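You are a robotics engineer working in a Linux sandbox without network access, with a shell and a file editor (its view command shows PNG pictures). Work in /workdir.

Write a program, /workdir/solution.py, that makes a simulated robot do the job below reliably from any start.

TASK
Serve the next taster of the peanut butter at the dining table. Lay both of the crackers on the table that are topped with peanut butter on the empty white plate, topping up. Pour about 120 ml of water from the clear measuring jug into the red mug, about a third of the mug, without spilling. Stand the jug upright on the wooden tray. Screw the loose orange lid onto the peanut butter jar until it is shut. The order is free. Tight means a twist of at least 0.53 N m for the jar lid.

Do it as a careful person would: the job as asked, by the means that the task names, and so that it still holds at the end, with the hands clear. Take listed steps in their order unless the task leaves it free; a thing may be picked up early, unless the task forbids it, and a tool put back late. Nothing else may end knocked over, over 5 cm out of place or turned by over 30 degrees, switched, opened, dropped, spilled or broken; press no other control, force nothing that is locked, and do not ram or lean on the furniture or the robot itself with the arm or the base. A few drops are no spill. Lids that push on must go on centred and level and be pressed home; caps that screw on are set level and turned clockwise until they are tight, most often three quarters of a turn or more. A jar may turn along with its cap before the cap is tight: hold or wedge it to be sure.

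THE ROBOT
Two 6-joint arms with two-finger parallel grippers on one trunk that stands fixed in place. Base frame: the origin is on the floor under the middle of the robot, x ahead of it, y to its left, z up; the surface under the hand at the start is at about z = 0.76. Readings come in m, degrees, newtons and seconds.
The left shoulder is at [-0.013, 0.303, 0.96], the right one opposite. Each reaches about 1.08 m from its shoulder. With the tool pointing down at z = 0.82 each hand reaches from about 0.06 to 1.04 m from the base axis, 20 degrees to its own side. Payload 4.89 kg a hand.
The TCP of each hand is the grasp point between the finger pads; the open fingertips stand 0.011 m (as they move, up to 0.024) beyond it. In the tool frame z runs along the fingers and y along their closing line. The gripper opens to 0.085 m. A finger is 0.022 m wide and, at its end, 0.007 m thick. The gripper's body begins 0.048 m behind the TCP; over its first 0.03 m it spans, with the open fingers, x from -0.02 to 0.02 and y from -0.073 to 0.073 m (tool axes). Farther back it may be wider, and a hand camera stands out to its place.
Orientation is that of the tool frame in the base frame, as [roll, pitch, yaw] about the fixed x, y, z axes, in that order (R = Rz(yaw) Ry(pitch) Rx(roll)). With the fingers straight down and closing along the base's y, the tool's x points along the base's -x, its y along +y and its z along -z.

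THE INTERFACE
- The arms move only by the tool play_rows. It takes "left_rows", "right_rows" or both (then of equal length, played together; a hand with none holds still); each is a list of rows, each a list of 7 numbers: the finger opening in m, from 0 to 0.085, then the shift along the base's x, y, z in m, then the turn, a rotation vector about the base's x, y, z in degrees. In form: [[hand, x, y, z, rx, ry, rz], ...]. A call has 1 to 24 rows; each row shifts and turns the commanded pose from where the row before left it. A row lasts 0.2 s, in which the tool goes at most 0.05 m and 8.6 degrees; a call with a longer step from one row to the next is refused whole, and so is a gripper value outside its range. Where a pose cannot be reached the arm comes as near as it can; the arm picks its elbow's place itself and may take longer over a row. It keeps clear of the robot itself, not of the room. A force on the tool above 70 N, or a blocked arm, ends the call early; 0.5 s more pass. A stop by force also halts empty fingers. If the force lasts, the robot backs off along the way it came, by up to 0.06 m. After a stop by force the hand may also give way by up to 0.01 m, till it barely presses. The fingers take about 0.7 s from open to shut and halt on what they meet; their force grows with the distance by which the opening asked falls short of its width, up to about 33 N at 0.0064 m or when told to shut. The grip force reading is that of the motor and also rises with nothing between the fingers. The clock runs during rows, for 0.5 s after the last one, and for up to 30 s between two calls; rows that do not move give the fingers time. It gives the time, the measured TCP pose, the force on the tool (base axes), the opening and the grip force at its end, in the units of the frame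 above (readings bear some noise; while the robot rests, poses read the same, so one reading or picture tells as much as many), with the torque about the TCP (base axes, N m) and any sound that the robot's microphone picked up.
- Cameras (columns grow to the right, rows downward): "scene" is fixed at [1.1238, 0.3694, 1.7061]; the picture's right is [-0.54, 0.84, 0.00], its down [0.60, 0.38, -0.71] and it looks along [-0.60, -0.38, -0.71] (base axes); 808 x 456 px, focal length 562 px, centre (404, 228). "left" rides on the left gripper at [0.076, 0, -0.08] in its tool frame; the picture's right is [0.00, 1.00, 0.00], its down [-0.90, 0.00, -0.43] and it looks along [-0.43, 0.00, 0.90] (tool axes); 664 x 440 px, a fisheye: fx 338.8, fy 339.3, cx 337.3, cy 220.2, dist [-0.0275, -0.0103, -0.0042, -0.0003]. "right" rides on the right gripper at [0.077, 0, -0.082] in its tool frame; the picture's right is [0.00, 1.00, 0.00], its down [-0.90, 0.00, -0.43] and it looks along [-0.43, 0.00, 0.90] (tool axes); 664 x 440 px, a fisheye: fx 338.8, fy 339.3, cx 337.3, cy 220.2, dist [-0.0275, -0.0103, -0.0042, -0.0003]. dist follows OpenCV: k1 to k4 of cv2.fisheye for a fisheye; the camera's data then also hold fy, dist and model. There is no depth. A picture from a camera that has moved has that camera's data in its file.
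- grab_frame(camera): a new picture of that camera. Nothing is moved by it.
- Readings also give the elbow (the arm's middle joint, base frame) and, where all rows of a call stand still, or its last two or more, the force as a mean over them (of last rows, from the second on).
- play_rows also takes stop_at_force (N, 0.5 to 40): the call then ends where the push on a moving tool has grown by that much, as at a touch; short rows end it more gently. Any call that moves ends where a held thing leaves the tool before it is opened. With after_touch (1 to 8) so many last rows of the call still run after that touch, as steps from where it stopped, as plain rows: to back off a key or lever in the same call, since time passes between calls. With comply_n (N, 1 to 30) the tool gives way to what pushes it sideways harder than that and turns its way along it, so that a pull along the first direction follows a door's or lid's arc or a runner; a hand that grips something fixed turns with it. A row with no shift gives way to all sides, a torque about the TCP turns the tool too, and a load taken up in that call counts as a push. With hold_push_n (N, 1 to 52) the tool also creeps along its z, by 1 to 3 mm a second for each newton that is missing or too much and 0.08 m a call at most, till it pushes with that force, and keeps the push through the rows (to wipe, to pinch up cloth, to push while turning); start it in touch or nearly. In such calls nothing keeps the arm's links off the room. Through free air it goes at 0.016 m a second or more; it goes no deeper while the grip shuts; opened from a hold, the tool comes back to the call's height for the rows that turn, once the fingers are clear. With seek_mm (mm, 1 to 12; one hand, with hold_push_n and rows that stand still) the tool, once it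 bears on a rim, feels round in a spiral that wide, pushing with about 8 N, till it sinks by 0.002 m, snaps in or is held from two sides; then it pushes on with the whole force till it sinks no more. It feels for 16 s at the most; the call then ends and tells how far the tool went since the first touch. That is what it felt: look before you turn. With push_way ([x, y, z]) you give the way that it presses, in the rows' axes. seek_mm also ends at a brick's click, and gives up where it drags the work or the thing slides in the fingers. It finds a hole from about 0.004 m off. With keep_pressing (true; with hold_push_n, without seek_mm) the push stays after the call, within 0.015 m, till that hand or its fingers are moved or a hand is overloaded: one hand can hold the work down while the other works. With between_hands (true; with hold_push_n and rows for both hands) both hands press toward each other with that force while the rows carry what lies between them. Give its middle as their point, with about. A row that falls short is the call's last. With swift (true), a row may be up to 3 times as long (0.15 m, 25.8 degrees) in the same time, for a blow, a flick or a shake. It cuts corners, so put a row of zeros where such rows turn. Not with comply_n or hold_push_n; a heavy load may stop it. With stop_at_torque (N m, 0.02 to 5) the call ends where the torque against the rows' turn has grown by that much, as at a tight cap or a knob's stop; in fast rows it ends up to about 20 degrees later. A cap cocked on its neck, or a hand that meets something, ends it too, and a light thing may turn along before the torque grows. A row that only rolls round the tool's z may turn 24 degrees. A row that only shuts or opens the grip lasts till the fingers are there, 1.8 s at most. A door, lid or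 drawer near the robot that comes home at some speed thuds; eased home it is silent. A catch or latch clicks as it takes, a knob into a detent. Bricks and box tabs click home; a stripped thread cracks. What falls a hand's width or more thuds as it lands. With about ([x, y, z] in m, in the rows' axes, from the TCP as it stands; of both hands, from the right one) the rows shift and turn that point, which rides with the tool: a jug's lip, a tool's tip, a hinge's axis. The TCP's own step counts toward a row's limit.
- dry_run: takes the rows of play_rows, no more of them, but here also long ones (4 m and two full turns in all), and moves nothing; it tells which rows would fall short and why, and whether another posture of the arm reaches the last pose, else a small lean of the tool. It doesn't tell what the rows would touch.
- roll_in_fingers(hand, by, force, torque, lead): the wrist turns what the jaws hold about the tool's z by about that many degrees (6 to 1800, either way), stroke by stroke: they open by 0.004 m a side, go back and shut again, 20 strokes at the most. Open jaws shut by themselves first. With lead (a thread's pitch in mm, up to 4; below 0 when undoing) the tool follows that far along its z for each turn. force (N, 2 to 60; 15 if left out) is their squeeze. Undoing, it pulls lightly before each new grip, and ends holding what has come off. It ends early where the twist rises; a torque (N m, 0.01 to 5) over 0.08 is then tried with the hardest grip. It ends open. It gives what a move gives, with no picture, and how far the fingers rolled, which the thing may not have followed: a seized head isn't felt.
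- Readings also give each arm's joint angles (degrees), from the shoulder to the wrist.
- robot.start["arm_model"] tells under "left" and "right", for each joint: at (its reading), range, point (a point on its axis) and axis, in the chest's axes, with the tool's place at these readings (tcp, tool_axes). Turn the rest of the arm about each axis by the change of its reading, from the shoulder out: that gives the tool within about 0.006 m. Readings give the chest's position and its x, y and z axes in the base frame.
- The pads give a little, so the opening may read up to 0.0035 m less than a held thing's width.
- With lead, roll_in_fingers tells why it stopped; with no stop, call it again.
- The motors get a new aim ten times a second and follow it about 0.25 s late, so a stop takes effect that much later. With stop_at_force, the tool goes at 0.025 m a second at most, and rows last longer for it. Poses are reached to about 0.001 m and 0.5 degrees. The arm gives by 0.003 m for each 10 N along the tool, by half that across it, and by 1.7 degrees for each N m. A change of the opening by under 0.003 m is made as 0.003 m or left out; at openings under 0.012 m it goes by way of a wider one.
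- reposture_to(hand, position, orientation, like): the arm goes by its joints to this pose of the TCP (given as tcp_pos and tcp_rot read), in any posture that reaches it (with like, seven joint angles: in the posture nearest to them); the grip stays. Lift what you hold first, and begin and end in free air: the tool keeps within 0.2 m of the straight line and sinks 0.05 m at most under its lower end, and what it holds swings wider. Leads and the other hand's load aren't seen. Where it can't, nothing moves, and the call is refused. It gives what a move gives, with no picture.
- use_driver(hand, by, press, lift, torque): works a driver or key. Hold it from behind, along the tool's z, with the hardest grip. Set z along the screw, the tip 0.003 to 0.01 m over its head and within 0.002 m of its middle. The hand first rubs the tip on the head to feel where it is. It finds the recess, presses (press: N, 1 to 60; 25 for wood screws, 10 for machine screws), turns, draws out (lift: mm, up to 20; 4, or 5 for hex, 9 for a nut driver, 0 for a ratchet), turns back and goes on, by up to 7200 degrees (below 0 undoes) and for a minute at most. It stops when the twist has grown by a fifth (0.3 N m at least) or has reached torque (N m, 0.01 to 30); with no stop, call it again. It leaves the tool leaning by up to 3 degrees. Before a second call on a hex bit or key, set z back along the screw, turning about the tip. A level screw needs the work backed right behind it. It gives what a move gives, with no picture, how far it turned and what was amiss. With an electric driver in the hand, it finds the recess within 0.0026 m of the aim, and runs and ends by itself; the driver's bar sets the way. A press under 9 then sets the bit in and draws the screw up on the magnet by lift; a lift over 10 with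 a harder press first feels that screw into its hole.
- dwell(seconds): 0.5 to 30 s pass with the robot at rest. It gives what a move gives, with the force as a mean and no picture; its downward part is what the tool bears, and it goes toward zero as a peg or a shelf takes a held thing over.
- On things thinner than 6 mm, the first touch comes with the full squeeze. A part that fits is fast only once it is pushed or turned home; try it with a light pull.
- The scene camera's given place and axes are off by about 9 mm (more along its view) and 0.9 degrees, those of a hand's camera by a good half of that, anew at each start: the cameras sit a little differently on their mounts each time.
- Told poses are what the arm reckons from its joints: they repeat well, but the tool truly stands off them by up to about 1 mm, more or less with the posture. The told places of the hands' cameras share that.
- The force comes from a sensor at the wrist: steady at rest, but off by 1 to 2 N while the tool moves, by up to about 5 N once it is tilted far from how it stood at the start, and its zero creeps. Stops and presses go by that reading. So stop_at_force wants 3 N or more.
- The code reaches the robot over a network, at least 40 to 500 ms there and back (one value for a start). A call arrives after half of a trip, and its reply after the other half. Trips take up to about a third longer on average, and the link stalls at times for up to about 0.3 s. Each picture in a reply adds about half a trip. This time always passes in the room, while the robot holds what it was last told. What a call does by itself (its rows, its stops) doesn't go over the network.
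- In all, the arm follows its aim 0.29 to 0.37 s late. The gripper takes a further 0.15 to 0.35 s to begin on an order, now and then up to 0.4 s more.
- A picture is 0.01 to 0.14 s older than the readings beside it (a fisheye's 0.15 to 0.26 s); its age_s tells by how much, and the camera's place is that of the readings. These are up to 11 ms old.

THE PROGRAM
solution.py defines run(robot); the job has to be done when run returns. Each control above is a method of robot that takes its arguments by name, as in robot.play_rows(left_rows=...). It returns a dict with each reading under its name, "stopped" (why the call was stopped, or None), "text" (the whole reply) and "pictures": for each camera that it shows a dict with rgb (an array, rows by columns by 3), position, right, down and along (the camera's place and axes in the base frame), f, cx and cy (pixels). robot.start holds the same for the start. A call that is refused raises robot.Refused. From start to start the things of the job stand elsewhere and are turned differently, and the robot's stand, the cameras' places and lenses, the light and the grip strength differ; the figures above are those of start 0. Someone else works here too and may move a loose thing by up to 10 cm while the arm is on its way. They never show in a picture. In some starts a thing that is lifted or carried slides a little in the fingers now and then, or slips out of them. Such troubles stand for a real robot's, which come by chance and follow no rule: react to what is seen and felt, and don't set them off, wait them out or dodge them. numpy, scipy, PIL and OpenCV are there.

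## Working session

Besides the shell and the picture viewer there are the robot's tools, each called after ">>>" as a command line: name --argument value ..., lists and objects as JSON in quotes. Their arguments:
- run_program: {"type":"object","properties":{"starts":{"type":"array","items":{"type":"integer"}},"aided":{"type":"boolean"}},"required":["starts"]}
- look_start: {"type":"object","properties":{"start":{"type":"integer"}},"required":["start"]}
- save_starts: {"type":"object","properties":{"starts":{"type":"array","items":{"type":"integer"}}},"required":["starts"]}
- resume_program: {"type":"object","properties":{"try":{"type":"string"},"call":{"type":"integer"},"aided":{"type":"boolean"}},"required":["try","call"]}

Start 0 reads:
clock: 0.0
left_tcp_pos: [0.4748, 0.0016, 1.1458]
left_tcp_rot: [-180.0, 0.1, 180.0]
left_force: [0.0, 0.0, 0.0]
left_moment: [0.0, 0.0, 0.0]
left_grip_width: 0.0851
left_grasp_force: 0.1
left_joint angles: [32.1, 11.1, 0.0, 77.4, 88.5, 90.1, 32.2]
left_elbow: [0.125, 0.3709, 1.3772]
right_tcp_pos: [0.472, -0.4956, 1.1885]
right_tcp_rot: [-180.0, 0.0, 180.0]
right_force: [0.0, 0.0, 0.0]
right_moment: [0.0, 0.0, 0.0]
right_grip_width: 0.0851
right_grasp_force: 0.1
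right_joint angles: [-29.0, -12.4, 0.0, 94.3, 81.9, 90.0, -29.0]
right_elbow: [-0.016, -0.3701, 1.3749]
chest position: [0.0, -0.0001, 0.9601]
chest axes: [[1.0, 0.0, 0.0], [0.0, 1.0, 0.0], [0.0, 0.0, 1.0]]
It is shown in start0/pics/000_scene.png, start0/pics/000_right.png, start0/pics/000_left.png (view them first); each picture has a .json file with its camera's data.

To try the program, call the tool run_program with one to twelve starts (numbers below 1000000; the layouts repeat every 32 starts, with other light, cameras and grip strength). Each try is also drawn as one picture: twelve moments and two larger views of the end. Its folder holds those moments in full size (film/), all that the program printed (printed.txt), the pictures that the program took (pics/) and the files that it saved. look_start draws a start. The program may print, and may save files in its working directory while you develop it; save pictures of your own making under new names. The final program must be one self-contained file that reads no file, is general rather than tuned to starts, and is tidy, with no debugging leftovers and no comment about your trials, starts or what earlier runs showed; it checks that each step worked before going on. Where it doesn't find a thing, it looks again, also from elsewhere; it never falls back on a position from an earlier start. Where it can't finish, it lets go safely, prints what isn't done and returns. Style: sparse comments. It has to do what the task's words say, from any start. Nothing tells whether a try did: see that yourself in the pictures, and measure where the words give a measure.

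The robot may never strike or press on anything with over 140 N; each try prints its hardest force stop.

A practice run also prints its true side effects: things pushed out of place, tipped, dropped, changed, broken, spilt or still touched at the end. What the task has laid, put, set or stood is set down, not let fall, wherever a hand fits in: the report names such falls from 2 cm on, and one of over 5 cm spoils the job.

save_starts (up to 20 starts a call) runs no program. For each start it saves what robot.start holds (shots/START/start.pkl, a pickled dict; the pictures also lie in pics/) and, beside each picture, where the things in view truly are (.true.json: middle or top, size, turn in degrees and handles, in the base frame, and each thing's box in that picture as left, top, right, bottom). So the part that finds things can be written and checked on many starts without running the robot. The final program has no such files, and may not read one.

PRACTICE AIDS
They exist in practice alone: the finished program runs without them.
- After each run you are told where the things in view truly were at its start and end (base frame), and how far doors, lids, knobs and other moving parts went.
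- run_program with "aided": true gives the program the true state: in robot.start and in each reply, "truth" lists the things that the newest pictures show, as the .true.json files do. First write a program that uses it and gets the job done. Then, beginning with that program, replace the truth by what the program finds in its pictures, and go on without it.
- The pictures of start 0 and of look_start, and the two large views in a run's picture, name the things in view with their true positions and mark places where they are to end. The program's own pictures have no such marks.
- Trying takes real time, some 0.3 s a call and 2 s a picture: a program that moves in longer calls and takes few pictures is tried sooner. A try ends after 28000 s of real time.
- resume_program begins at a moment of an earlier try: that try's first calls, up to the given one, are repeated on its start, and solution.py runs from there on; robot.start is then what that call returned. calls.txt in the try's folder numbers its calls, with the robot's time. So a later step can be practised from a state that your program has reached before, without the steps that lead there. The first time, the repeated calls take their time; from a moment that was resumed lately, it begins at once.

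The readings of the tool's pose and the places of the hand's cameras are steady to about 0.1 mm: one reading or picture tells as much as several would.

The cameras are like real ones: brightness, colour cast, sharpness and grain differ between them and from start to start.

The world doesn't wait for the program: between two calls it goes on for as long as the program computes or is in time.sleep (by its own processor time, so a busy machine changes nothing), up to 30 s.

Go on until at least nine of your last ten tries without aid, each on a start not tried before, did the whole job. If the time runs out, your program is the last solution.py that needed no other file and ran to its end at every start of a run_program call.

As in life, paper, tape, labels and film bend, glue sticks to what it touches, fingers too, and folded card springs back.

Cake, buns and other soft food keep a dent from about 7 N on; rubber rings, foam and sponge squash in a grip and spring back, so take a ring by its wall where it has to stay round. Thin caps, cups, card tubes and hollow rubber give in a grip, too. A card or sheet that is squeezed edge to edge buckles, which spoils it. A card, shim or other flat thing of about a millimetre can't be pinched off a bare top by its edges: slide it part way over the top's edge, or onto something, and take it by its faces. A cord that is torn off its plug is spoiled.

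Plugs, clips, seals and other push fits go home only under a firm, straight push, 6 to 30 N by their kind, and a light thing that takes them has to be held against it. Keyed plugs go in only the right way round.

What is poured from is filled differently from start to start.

```bash
cd /workdir; ls -laR . | head -50; cat start0/pics/*.json; nproc; free -g; python3 -c "import cv2, scipy, numpy; print(cv2.__version__, scipy.__version__, numpy.__version__)"; pip list 2>/dev/null
```

```text
.:
total 16
drwxr-xr-x  4 agent agent 4096 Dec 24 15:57 .
drwxr-xr-x 22 root  root  4096 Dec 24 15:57 ..
drwxr-xr-x  2 agent agent 4096 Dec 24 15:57 pics
drwxr-xr-x  3 agent agent 4096 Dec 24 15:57 start0

./pics:
total 8
drwxr-xr-x 2 agent agent 4096 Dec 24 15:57 .
drwxr-xr-x 4 agent agent 4096 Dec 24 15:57 ..

./start0:
total 12
drwxr-xr-x 3 agent agent 4096 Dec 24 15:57 .
drwxr-xr-x 4 agent agent 4096 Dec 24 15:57 ..
drwxr-xr-x 2 agent agent 4096 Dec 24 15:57 pics

./start0/pics:
total 1436
drwxr-xr-x 2 agent agent   4096 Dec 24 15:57 .
drwxr-xr-x 3 agent agent   4096 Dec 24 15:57 ..
-rw-r--r-- 1 agent agent    274 Jan  1  1970 000_left.json
-rw-r--r-- 1 agent agent 389389 Jan  1  1970 000_left.png
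-rw-r--r-- 1 agent agent    273 Jan  1  1970 000_right.json
-rw-r--r-- 1 agent agent 458571 Jan  1  1970 000_right.png
-rw-r--r-- 1 agent agent    198 Jan  1  1970 000_scene.json
-rw-r--r-- 1 agent agent 594698 Jan  1  1970 000_scene.png
{"position": [0.3983, 0.0017, 1.2259], "right": [0.0001, 1.0, 0.0006], "down": [0.9019, -0.0004, 0.4318], "along": [0.4318, 0.0004, -0.9019], "f": 338.8, "cx": 337.3, "cy": 220.2, "fy": 339.3, "dist": [-0.0275, -0.0103, -0.0042, -0.0003], "model": "fisheye", "age_s": 0.166}{"position": [0.3953, -0.4959, 1.2697], "right": [0.0008, 1.0, 0.0], "down": [0.9026, -0.0007, 0.4304], "along": [0.4304, -0.0003, -0.9026], "f": 338.8, "cx": 337.3, "cy": 220.2, "fy": 339.3, "dist": [-0.0275, -0.0103, -0.0042, -0.0003], "model": "fisheye", "age_s": 0.229}{"position": [1.1238, 0.3694, 1.7061], "right": [-0.5392, 0.8422, 0.0], "down": [0.5957, 0.3814, -0.7068], "along": [-0.5953, -0.3811, -0.7074], "f": 561.9, "cx": 404.0, "cy": 228.0, "age_s": 0.039}2
               total        used        free      shared  buff/cache   available
Mem:               3           0           3           0           0           3
Swap:              0           0           0
4.12.0 1.16.1 2.3.5
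```

View /workdir/start0/pics/000_scene.png

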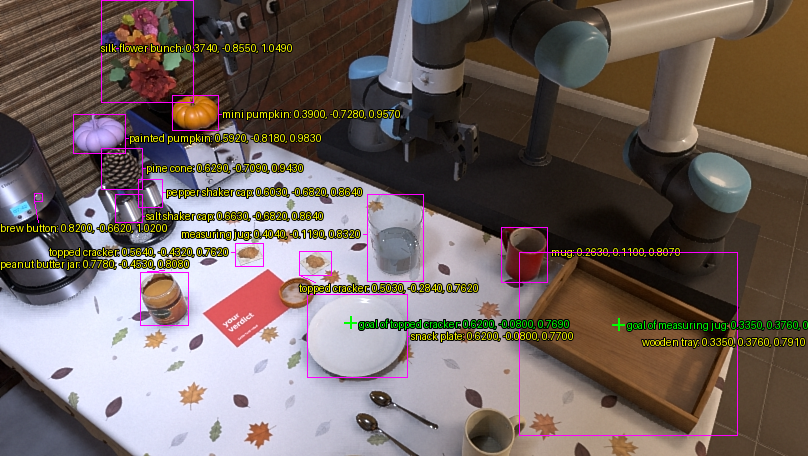

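View /workdir/start0/pics/000_left.png

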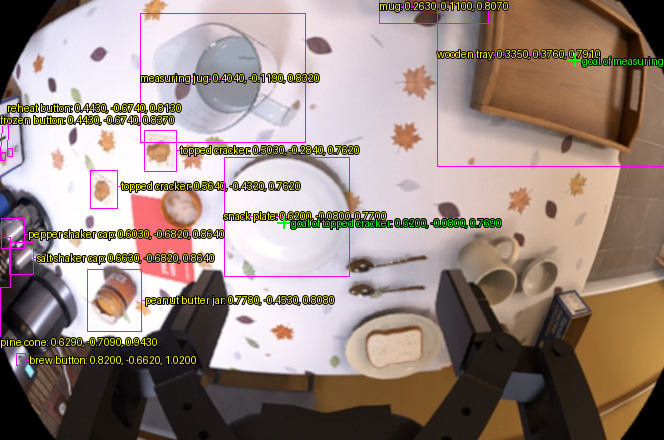

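View /workdir/start0/pics/000_right.png

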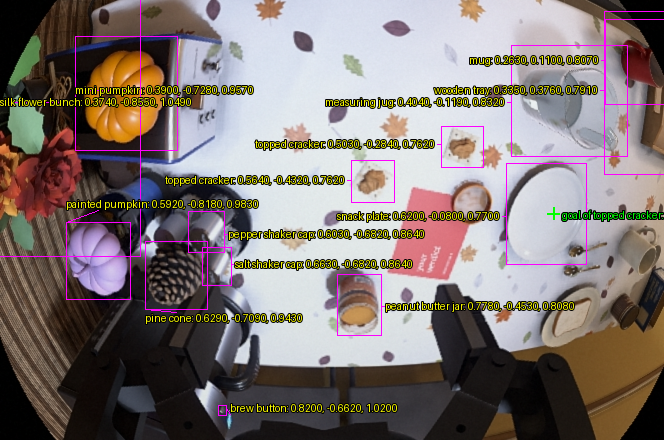

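>>> save_starts --starts '[0,1,2,3,4,5,6,7,8,9,10,11,12,13,14,15,16,17,18,19]'

```text
shots/0: start.pkl, pics/000_scene.true.json, pics/000_right.true.json, pics/000_left.true.json
shots/1: start.pkl, pics/000_scene.true.json, pics/000_right.true.json, pics/000_left.true.json
shots/2: start.pkl, pics/000_scene.true.json, pics/000_right.true.json, pics/000_left.true.json
shots/3: start.pkl, pics/000_scene.true.json, pics/000_right.true.json, pics/000_left.true.json
shots/4: start.pkl, pics/000_scene.true.json, pics/000_right.true.json, pics/000_left.true.json
shots/5: start.pkl, pics/000_scene.true.json, pics/000_right.true.json, pics/000_left.true.json
shots/6: start.pkl, pics/000_scene.true.json, pics/000_right.true.json, pics/000_left.true.json
shots/7: start.pkl, pics/000_scene.true.json, pics/000_right.true.json, pics/000_left.true.json
shots/8: start.pkl, pics/000_scene.true.json, pics/000_right.true.json, pics/000_left.true.json
shots/9: start.pkl, pics/000_scene.true.json, pics/000_right.true.json, pics/000_left.true.json
shots/10: start.pkl, pics/000_scene.true.json, pics/000_right.true.json, pics/000_left.true.json
shots/11: start.pkl, pics/000_scene.true.json, pics/000_right.true.json, pics/000_left.true.json
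shots/12: start.pkl, pics/000_scene.true.json, pics/000_right.true.json, pics/000_left.true.json
shots/13: start.pkl, pics/000_scene.true.json, pics/000_right.true.json, pics/000_left.true.json
shots/14: start.pkl, pics/000_scene.true.json, pics/000_right.true.json, pics/000_left.true.json
shots/15: start.pkl, pics/000_scene.true.json, pics/000_right.true.json, pics/000_left.true.json
shots/16: start.pkl, pics/000_scene.true.json, pics/000_right.true.json, pics/000_left.true.json
shots/17: start.pkl, pics/000_scene.true.json, pics/000_right.true.json, pics/000_left.true.json
shots/18: start.pkl, pics/000_scene.true.json, pics/000_right.true.json, pics/000_left.true.json
shots/19: start.pkl, pics/000_scene.true.json, pics/000_right.true.json, pics/000_left.true.json
```

```bash
cd /workdir; ls -R shots/0; cat shots/0/pics/*.true.json; python3 -c "
import pickle
d=pickle.load(open('shots/0/start.pkl','rb'))
for k,v in d.items():
    if k=='pictures':
        for c,p in v.items(): print(c,{a:(b if a!='rgb' else b.shape) for a,b in p.items()})
    else: print(k,repr(v))
"
```

```text
shots/0:
pics
start.pkl

shots/0/pics:
000_left.json
000_left.png
000_left.true.json
000_right.json
000_right.png
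000_right.true.json
000_scene.json
000_scene.png
000_scene.true.json
{"time_s": 0.0, "things": [{"name": "topped cracker", "centre": [0.564, -0.432, 0.762], "size": [0.053, 0.053, 0.004], "yaw": -31.0, "tilt": 0, "foot_top_z": [0.76, 0.764], "box": [90, 170, 117, 208]}, {"name": "snack plate", "centre": [0.62, -0.08, 0.77], "size": [0.2, 0.197, 0.02], "yaw": -180.0, "tilt": 0, "foot_top_z": [0.76, 0.78], "box": [224, 157, 349, 276]}, {"name": "topped cracker", "centre": [0.503, -0.284, 0.762], "size": [0.053, 0.053, 0.004], "yaw": 75.0, "tilt": 0, "foot_top_z": [0.76, 0.764], "box": [144, 130, 176, 171]}, {"name": "measuring jug", "centre": [0.404, -0.119, 0.832], "size": [0.173, 0.12, 0.145], "yaw": 58.0, "tilt": 0, "foot_top_z": [0.76, 0.905], "handles": [[0.447, -0.051, 0.84]], "box": [140, 13, 305, 142]}, {"name": "mug", "centre": [0.263, 0.11, 0.807], "size": [0.116, 0.078, 0.095], "yaw": -115.0, "tilt": 0, "foot_top_z": [0.76, 0.855], "handles": [[0.241, 0.061, 0.815]], "box": [379, -62, 488, 23]}, {"name": "wooden tray", "centre": [0.335, 0.376, 0.791], "size": [0.34, 0.25, 0.062], "yaw": -95.0, "tilt": 0, "foot_top_z": [0.76, 0.822], "handles": [[0.35, 0.54, 0.816], [0.32, 0.212, 0.816]], "box": [437, -62, 674, 166]}, {"name": "peanut butter jar", "centre": [0.778, -0.453, 0.808], "size": [0.072, 0.071, 0.096], "yaw": 126.0, "tilt": 0, "foot_top_z": [0.76, 0.856], "box": [87, 269, 141, 331]}, {"name": "mini pumpkin", "centre": [0.39, -0.728, 0.957], "size": [0.109, 0.109, 0.07], "yaw": -160.0, "tilt": 0, "foot_top_z": [0.922, 0.992]}, {"name": "pine cone", "centre": [0.629, -0.709, 0.943], "size": [0.08, 0.08, 0.093], "yaw": -160.0, "tilt": 0, "foot_top_z": [0.897, 0.99], "box": [-23, 237, 10, 287]}, {"name": "silk flower bunch", "centre": [0.374, -0.855, 1.049],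 "size": [0.288, 0.231, 0.242], "yaw": 180.0, "tilt": 0, "foot_top_z": [0.928, 1.17]}, {"name": "pepper shaker cap", "centre": [0.603, -0.682, 0.864], "size": [0.041, 0.041, 0.054], "yaw": -180.0, "tilt": 0, "foot_top_z": [0.837, 0.891], "box": [1, 218, 24, 248]}, {"name": "frozen button", "centre": [0.443, -0.674, 0.837], "handles": [[0.443, -0.672, 0.837]], "moves": "slides", "axis": [-0.14, -0.99, 0.0], "now": -0.0, "shut_open": [0.0, 0.002], "box": [0, 152, 5, 160]}, {"name": "painted pumpkin", "centre": [0.592, -0.818, 0.983], "size": [0.107, 0.107, 0.079], "yaw": 180.0, "tilt": 0, "foot_top_z": [0.943, 1.023]}, {"name": "reheat button", "centre": [0.443, -0.674, 0.813], "handles": [[0.443, -0.672, 0.813]], "moves": "slides", "axis": [-0.14, -0.99, 0.0], "now": -0.0, "shut_open": [0.0, 0.002], "box": [7, 148, 12, 156]}, {"name": "salt shaker cap", "centre": [0.663, -0.682, 0.864], "size": [0.041, 0.041, 0.054], "yaw": -180.0, "tilt": 0, "foot_top_z": [0.837, 0.891], "box": [9, 242, 33, 274]}, {"name": "brew button", "centre": [0.82, -0.662, 1.02], "handles": [[0.819, -0.66, 1.02]], "moves": "slides", "axis": [0.24, -0.97, 0.0], "now": -0.0, "shut_open": [0.0, 0.002], "box": [16, 353, 25, 365]}]}{"time_s": 0.0, "things": [{"name": "topped cracker", "centre": [0.564, -0.432, 0.762], "size": [0.053, 0.053, 0.004], "yaw": -31.0, "tilt": 0, "foot_top_z": [0.76, 0.764], "box": [351, 160, 394, 202]}, {"name": "snack plate", "centre": [0.62, -0.08, 0.77], "size": [0.2, 0.197, 0.02], "yaw": -180.0, "tilt": 0, "foot_top_z": [0.76, 0.78], "box": [506, 163, 586, 264]}, {"name": "topped cracker", "centre": [0.503, -0.284, 0.762], "size": [0.053, 0.053, 0.004], "yaw": 75.0, "tilt": 0, "foot_top_z": [0.76, 0.764], "box": [441, 126, 483, 167]}, {"name": "measuring jug", "centre": [0.404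, -0.119, 0.832], "size": [0.173, 0.12, 0.145], "yaw": 58.0, "tilt": 0, "foot_top_z": [0.76, 0.905], "handles": [[0.447, -0.051, 0.84]], "box": [511, 45, 627, 156]}, {"name": "mug", "centre": [0.263, 0.11, 0.807], "size": [0.116, 0.078, 0.095], "yaw": -115.0, "tilt": 0, "foot_top_z": [0.76, 0.855], "handles": [[0.241, 0.061, 0.815]], "box": [605, 19, 676, 104]}, {"name": "wooden tray", "centre": [0.335, 0.376, 0.791], "size": [0.34, 0.25, 0.062], "yaw": -95.0, "tilt": 0, "foot_top_z": [0.76, 0.822], "handles": [[0.35, 0.54, 0.816], [0.32, 0.212, 0.816]], "box": [604, 11, 696, 174]}, {"name": "peanut butter jar", "centre": [0.778, -0.453, 0.808], "size": [0.072, 0.071, 0.096], "yaw": 126.0, "tilt": 0, "foot_top_z": [0.76, 0.856], "box": [337, 274, 381, 335]}, {"name": "mini pumpkin", "centre": [0.39, -0.728, 0.957], "size": [0.109, 0.109, 0.07], "yaw": -160.0, "tilt": 0, "foot_top_z": [0.922, 0.992], "box": [75, 36, 177, 150]}, {"name": "pine cone", "centre": [0.629, -0.709, 0.943], "size": [0.08, 0.08, 0.093], "yaw": -160.0, "tilt": 0, "foot_top_z": [0.897, 0.99], "box": [145, 241, 207, 309]}, {"name": "silk flower bunch", "centre": [0.374, -0.855, 1.049], "size": [0.288, 0.231, 0.242], "yaw": 180.0, "tilt": 0, "foot_top_z": [0.928, 1.17], "box": [-23, -46, 140, 256]}, {"name": "pepper shaker cap", "centre": [0.603, -0.682, 0.864], "size": [0.041, 0.041, 0.054], "yaw": -180.0, "tilt": 0, "foot_top_z": [0.837, 0.891], "box": [188, 211, 224, 252]}, {"name": "frozen button", "centre": [0.443, -0.674, 0.837], "handles": [[0.443, -0.672, 0.837]], "moves": "slides", "axis": [-0.14, -0.99, 0.0], "now": -0.0, "shut_open": [0.0, 0.002]}, {"name": "painted pumpkin", "centre": [0.592, -0.818, 0.983], "size": [0.107, 0.107, 0.079], "yaw": 180.0, "tilt": 0, "foot_top_z": [0.943, 1.023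], "box": [66, 222, 130, 299]}, {"name": "reheat button", "centre": [0.443, -0.674, 0.813], "handles": [[0.443, -0.672, 0.813]], "moves": "slides", "axis": [-0.14, -0.99, 0.0], "now": -0.0, "shut_open": [0.0, 0.002]}, {"name": "salt shaker cap", "centre": [0.663, -0.682, 0.864], "size": [0.041, 0.041, 0.054], "yaw": -180.0, "tilt": 0, "foot_top_z": [0.837, 0.891], "box": [202, 247, 231, 285]}, {"name": "brew button", "centre": [0.82, -0.662, 1.02], "handles": [[0.819, -0.66, 1.02]], "moves": "slides", "axis": [0.24, -0.97, 0.0], "now": -0.0, "shut_open": [0.0, 0.002], "box": [218, 405, 226, 415]}]}{"time_s": 0.0, "things": [{"name": "topped cracker", "centre": [0.564, -0.432, 0.762], "size": [0.053, 0.053, 0.004], "yaw": -31.0, "tilt": 0, "foot_top_z": [0.76, 0.764], "box": [235, 243, 263, 266]}, {"name": "snack plate", "centre": [0.62, -0.08, 0.77], "size": [0.2, 0.197, 0.02], "yaw": -180.0, "tilt": 0, "foot_top_z": [0.76, 0.78], "box": [307, 294, 407, 377]}, {"name": "topped cracker", "centre": [0.503, -0.284, 0.762], "size": [0.053, 0.053, 0.004], "yaw": 75.0, "tilt": 0, "foot_top_z": [0.76, 0.764], "box": [299, 251, 331, 275]}, {"name": "measuring jug", "centre": [0.404, -0.119, 0.832], "size": [0.173, 0.12, 0.145], "yaw": 58.0, "tilt": 0, "foot_top_z": [0.76, 0.905], "handles": [[0.447, -0.051, 0.84]], "box": [367, 194, 423, 281]}, {"name": "mug", "centre": [0.263, 0.11, 0.807], "size": [0.116, 0.078, 0.095], "yaw": -115.0, "tilt": 0, "foot_top_z": [0.76, 0.855], "handles": [[0.241, 0.061, 0.815]], "box": [501, 227, 547, 282]}, {"name": "wooden tray", "centre": [0.335, 0.376, 0.791], "size": [0.34, 0.25, 0.062], "yaw": -95.0, "tilt": 0, "foot_top_z": [0.76, 0.822], "handles": [[0.35, 0.54, 0.816], [0.32, 0.212, 0.816]], "box": [519, 252, 737, 435]}, {"name": "peanut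 butter jar", "centre": [0.778, -0.453, 0.808], "size": [0.072, 0.071, 0.096], "yaw": 126.0, "tilt": 0, "foot_top_z": [0.76, 0.856], "box": [140, 272, 188, 325]}, {"name": "mini pumpkin", "centre": [0.39, -0.728, 0.957], "size": [0.109, 0.109, 0.07], "yaw": -160.0, "tilt": 0, "foot_top_z": [0.922, 0.992], "box": [172, 95, 218, 130]}, {"name": "pine cone", "centre": [0.629, -0.709, 0.943], "size": [0.08, 0.08, 0.093], "yaw": -160.0, "tilt": 0, "foot_top_z": [0.897, 0.99], "box": [101, 148, 142, 189]}, {"name": "silk flower bunch", "centre": [0.374, -0.855, 1.049], "size": [0.288, 0.231, 0.242], "yaw": 180.0, "tilt": 0, "foot_top_z": [0.928, 1.17], "box": [101, 0, 193, 102]}, {"name": "pepper shaker cap", "centre": [0.603, -0.682, 0.864], "size": [0.041, 0.041, 0.054], "yaw": -180.0, "tilt": 0, "foot_top_z": [0.837, 0.891], "box": [138, 179, 162, 207]}, {"name": "frozen button", "centre": [0.443, -0.674, 0.837], "handles": [[0.443, -0.672, 0.837]], "moves": "slides", "axis": [-0.14, -0.99, 0.0], "now": -0.0, "shut_open": [0.0, 0.002]}, {"name": "painted pumpkin", "centre": [0.592, -0.818, 0.983], "size": [0.107, 0.107, 0.079], "yaw": 180.0, "tilt": 0, "foot_top_z": [0.943, 1.023], "box": [73, 114, 125, 153]}, {"name": "reheat button", "centre": [0.443, -0.674, 0.813], "handles": [[0.443, -0.672, 0.813]], "moves": "slides", "axis": [-0.14, -0.99, 0.0], "now": -0.0, "shut_open": [0.0, 0.002]}, {"name": "salt shaker cap", "centre": [0.663, -0.682, 0.864], "size": [0.041, 0.041, 0.054], "yaw": -180.0, "tilt": 0, "foot_top_z": [0.837, 0.891], "box": [115, 194, 142, 222]}, {"name": "brew button", "centre": [0.82, -0.662, 1.02], "handles": [[0.819, -0.66, 1.02]], "moves": "slides", "axis": [0.24, -0.97, 0.0], "now": -0.0, "shut_open": [0.0, 0.002], "box": [34, 193, 42, 201]}]}stopped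 None
text 'clock: 0.0\nleft_tcp_pos: [0.4748, 0.0016, 1.1458]\nleft_tcp_rot: [-180.0, 0.1, 180.0]\nleft_force: [0.0, 0.0, 0.0]\nleft_moment: [0.0, 0.0, 0.0]\nleft_grip_width: 0.0851\nleft_grasp_force: 0.1\nleft_joint angles: [32.1, 11.1, 0.0, 77.4, 88.5, 90.1, 32.2]\nleft_elbow: [0.125, 0.3709, 1.3772]\nright_tcp_pos: [0.472, -0.4956, 1.1885]\nright_tcp_rot: [-180.0, 0.0, 180.0]\nright_force: [0.0, 0.0, 0.0]\nright_moment: [0.0, 0.0, 0.0]\nright_grip_width: 0.0851\nright_grasp_force: 0.1\nright_joint angles: [-29.0, -12.4, 0.0, 94.3, 81.9, 90.0, -29.0]\nright_elbow: [-0.016, -0.3701, 1.3749]\nchest position: [0.0, -0.0001, 0.9601]\nchest axes: [[1.0, 0.0, 0.0], [0.0, 1.0, 0.0], [0.0, 0.0, 1.0]]'
clock 0.0
left_tcp_pos [0.4748, 0.0016, 1.1458]
left_tcp_rot [-180.0, 0.1, 180.0]
left_force [0.0, 0.0, 0.0]
left_moment [0.0, 0.0, 0.0]
left_grip_width 0.0851
left_grasp_force 0.1
left_joint angles [32.1, 11.1, 0.0, 77.4, 88.5, 90.1, 32.2]
left_elbow [0.125, 0.3709, 1.3772]
right_tcp_pos [0.472, -0.4956, 1.1885]
right_tcp_rot [-180.0, 0.0, 180.0]
right_force [0.0, 0.0, 0.0]
right_moment [0.0, 0.0, 0.0]
right_grip_width 0.0851
right_grasp_force 0.1
right_joint angles [-29.0, -12.4, 0.0, 94.3, 81.9, 90.0, -29.0]
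right_elbow [-0.016, -0.3701, 1.3749]
chest position [0.0, -0.0001, 0.9601]
chest axes [[1.0, 0.0, 0.0], [0.0, 1.0, 0.0], [0.0, 0.0, 1.0]]
scene {'position': array([1.1238, 0.3694, 1.7061]), 'right': array([-0.5392,  0.8422,  0.    ]), 'down': array([ 0.5957,  0.3814, -0.7068]), 'along': array([-0.5953, -0.3811, -0.7074]), 'f': 561.9, 'cx': 404.0, 'cy': 228.0, 'age_s': 0.039, 'rgb': (456, 808, 3)}
right {'position': array([ 0.3953, -0.4959,  1.2697]), 'right': array([8.e-04, 1.e+00, 0.e+00]), 'down': array([ 9.026e-01, -7.000e-04,  4.304e-01]), 'along': array([ 4.304e-01, -3.000e-04, -9.026e-01]), 'f': 338.8, 'cx': 337.3, 'cy': 220.2, 'fy': 339.3, 'dist': array([-0.0275, -0.0103, -0.0042, -0.0003]), 'model': 'fisheye', 'age_s': 0.229, 'rgb': (440, 664, 3)}
left {'position': array([0.3983, 0.0017, 1.2259]), 'right': array([1.e-04, 1.e+00, 6.e-04]), 'down': array([ 9.019e-01, -4.000e-04,  4.318e-01]), 'along': array([ 4.318e-01,  4.000e-04, -9.019e-01]), 'f': 338.8, 'cx': 337.3, 'cy': 220.2, 'fy': 339.3, 'dist': array([-0.0275, -0.0103, -0.0042, -0.0003]), 'model': 'fisheye', 'age_s': 0.166, 'rgb': (440, 664, 3)}
arm_model {'left': {'at': [32.14, 11.05, 0.0, 77.4, 88.54, 90.06, 32.16], 'range': [[-170.0, 170.0], [-95.0, 112.0], [0.0, 0.0], [2.0, 164.0], [-66.0, 273.0], [-170.0, 170.0], [-175.0, 175.0]], 'point': [[0.06, 0.42, 0.0], [-0.0134, 0.3032, 0.0], [-0.0134, 0.3032, 0.0], [0.1253, 0.3707, 0.4171], [0.4571, 0.1622, 0.4277], [0.3895, 0.0547, 0.4277], [0.4743, 0.0015, 0.3278]], 'axis': [[0.0, 0.0, -1.0], [0.5321, 0.8467, 0.0], [0.0, 0.0, 0.0], [0.5321, 0.8467, 0.0], [-0.5321, -0.8467, 0.0], [0.8467, -0.5321, 0.0014], [-0.0017, -0.0001, 1.0]], 'slides': [False, False, False, False, False, False, False], 'tcp': [0.4746, 0.0015, 0.1858], 'tool_axes': [[-1.0, -0.0002, -0.0017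], [-0.0002, 1.0, 0.0001], [0.0017, 0.0001, -1.0]]}, 'right': {'at': [-29.03, -12.41, 0.0, 94.28, 81.89, 90.01, -29.01], 'range': [[-170.0, 170.0], [-95.0, 112.0], [0.0, 0.0], [2.0, 164.0], [-66.0, 273.0], [-170.0, 170.0], [-175.0, 175.0]], 'point': [[0.06, -0.42, 0.0], [0.127, -0.2993, 0.0], [0.127, -0.2993, 0.0], [-0.0165, -0.3695, 0.4151], [0.3228, -0.5579, 0.4705], [0.3844, -0.4468, 0.4705], [0.4719, -0.4954, 0.3706]], 'axis': [[0.0, 0.0, 1.0], [0.4853, 0.8744, 0.0], [0.0, 0.0, 0.0], [0.4853, 0.8744, 0.0], [-0.4853, -0.8744, 0.0], [-0.8744, 0.4853, -0.0004], [0.0002, -0.0004, -1.0]], 'slides': [False, False, False, False, False, False, False], 'tcp': [0.4719, -0.4954, 0.2285], 'tool_axes': [[-1.0, 0.0004, -0.0002], [0.0004, 1.0, -0.0004], [0.0002, -0.0004, -1.0]]}}
```

>>> save_starts --starts '[20,21,22,23,24,25,26,27,28,29,30,31]'

```text
shots/20: start.pkl, pics/000_scene.true.json, pics/000_right.true.json, pics/000_left.true.json
shots/21: start.pkl, pics/000_scene.true.json, pics/000_right.true.json, pics/000_left.true.json
shots/22: start.pkl, pics/000_scene.true.json, pics/000_right.true.json, pics/000_left.true.json
shots/23: start.pkl, pics/000_scene.true.json, pics/000_right.true.json, pics/000_left.true.json
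shots/24: start.pkl, pics/000_scene.true.json, pics/000_right.true.json, pics/000_left.true.json
shots/25: start.pkl, pics/000_scene.true.json, pics/000_right.true.json, pics/000_left.true.json
shots/26: start.pkl, pics/000_scene.true.json, pics/000_right.true.json, pics/000_left.true.json
shots/27: start.pkl, pics/000_scene.true.json, pics/000_right.true.json, pics/000_left.true.json
shots/28: start.pkl, pics/000_scene.true.json, pics/000_right.true.json, pics/000_left.true.json
shots/29: start.pkl, pics/000_scene.true.json, pics/000_right.true.json, pics/000_left.true.json
shots/30: start.pkl, pics/000_scene.true.json, pics/000_right.true.json, pics/000_left.true.json
shots/31: start.pkl, pics/000_scene.true.json, pics/000_right.true.json, pics/000_left.true.json
```

```bash
cd /workdir; mkdir -p dev out; cat > dev/mont.py <<'EOF'
import sys, pickle, numpy as np, cv2
def load(s): return pickle.load(open(f'/workdir/shots/{s}/start.pkl','rb'))
if __name__=='__main__':
    cam=sys.argv[1]; ss=[int(a) for a in sys.argv[3:]]
    ims=[]
    for s in ss:
        im=load(s)['pictures'][cam]['rgb'][:,:,::-1].copy()
        cv2.putText(im,str(s),(10,30),0,1,(0,255,0),2); ims.append(im)
    while len(ims)%2: ims.append(ims[0]*0)
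    cv2.imwrite(sys.argv[2],np.vstack([np.hstack(ims[i:i+2]) for i in range(0,len(ims),2)]))
EOF
python3 dev/mont.py scene out/m0.png 0 1 2 3 4 5; python3 dev/mont.py scene out/m1.png 6 7 8 9 10 11
```

```text
(no output)
```

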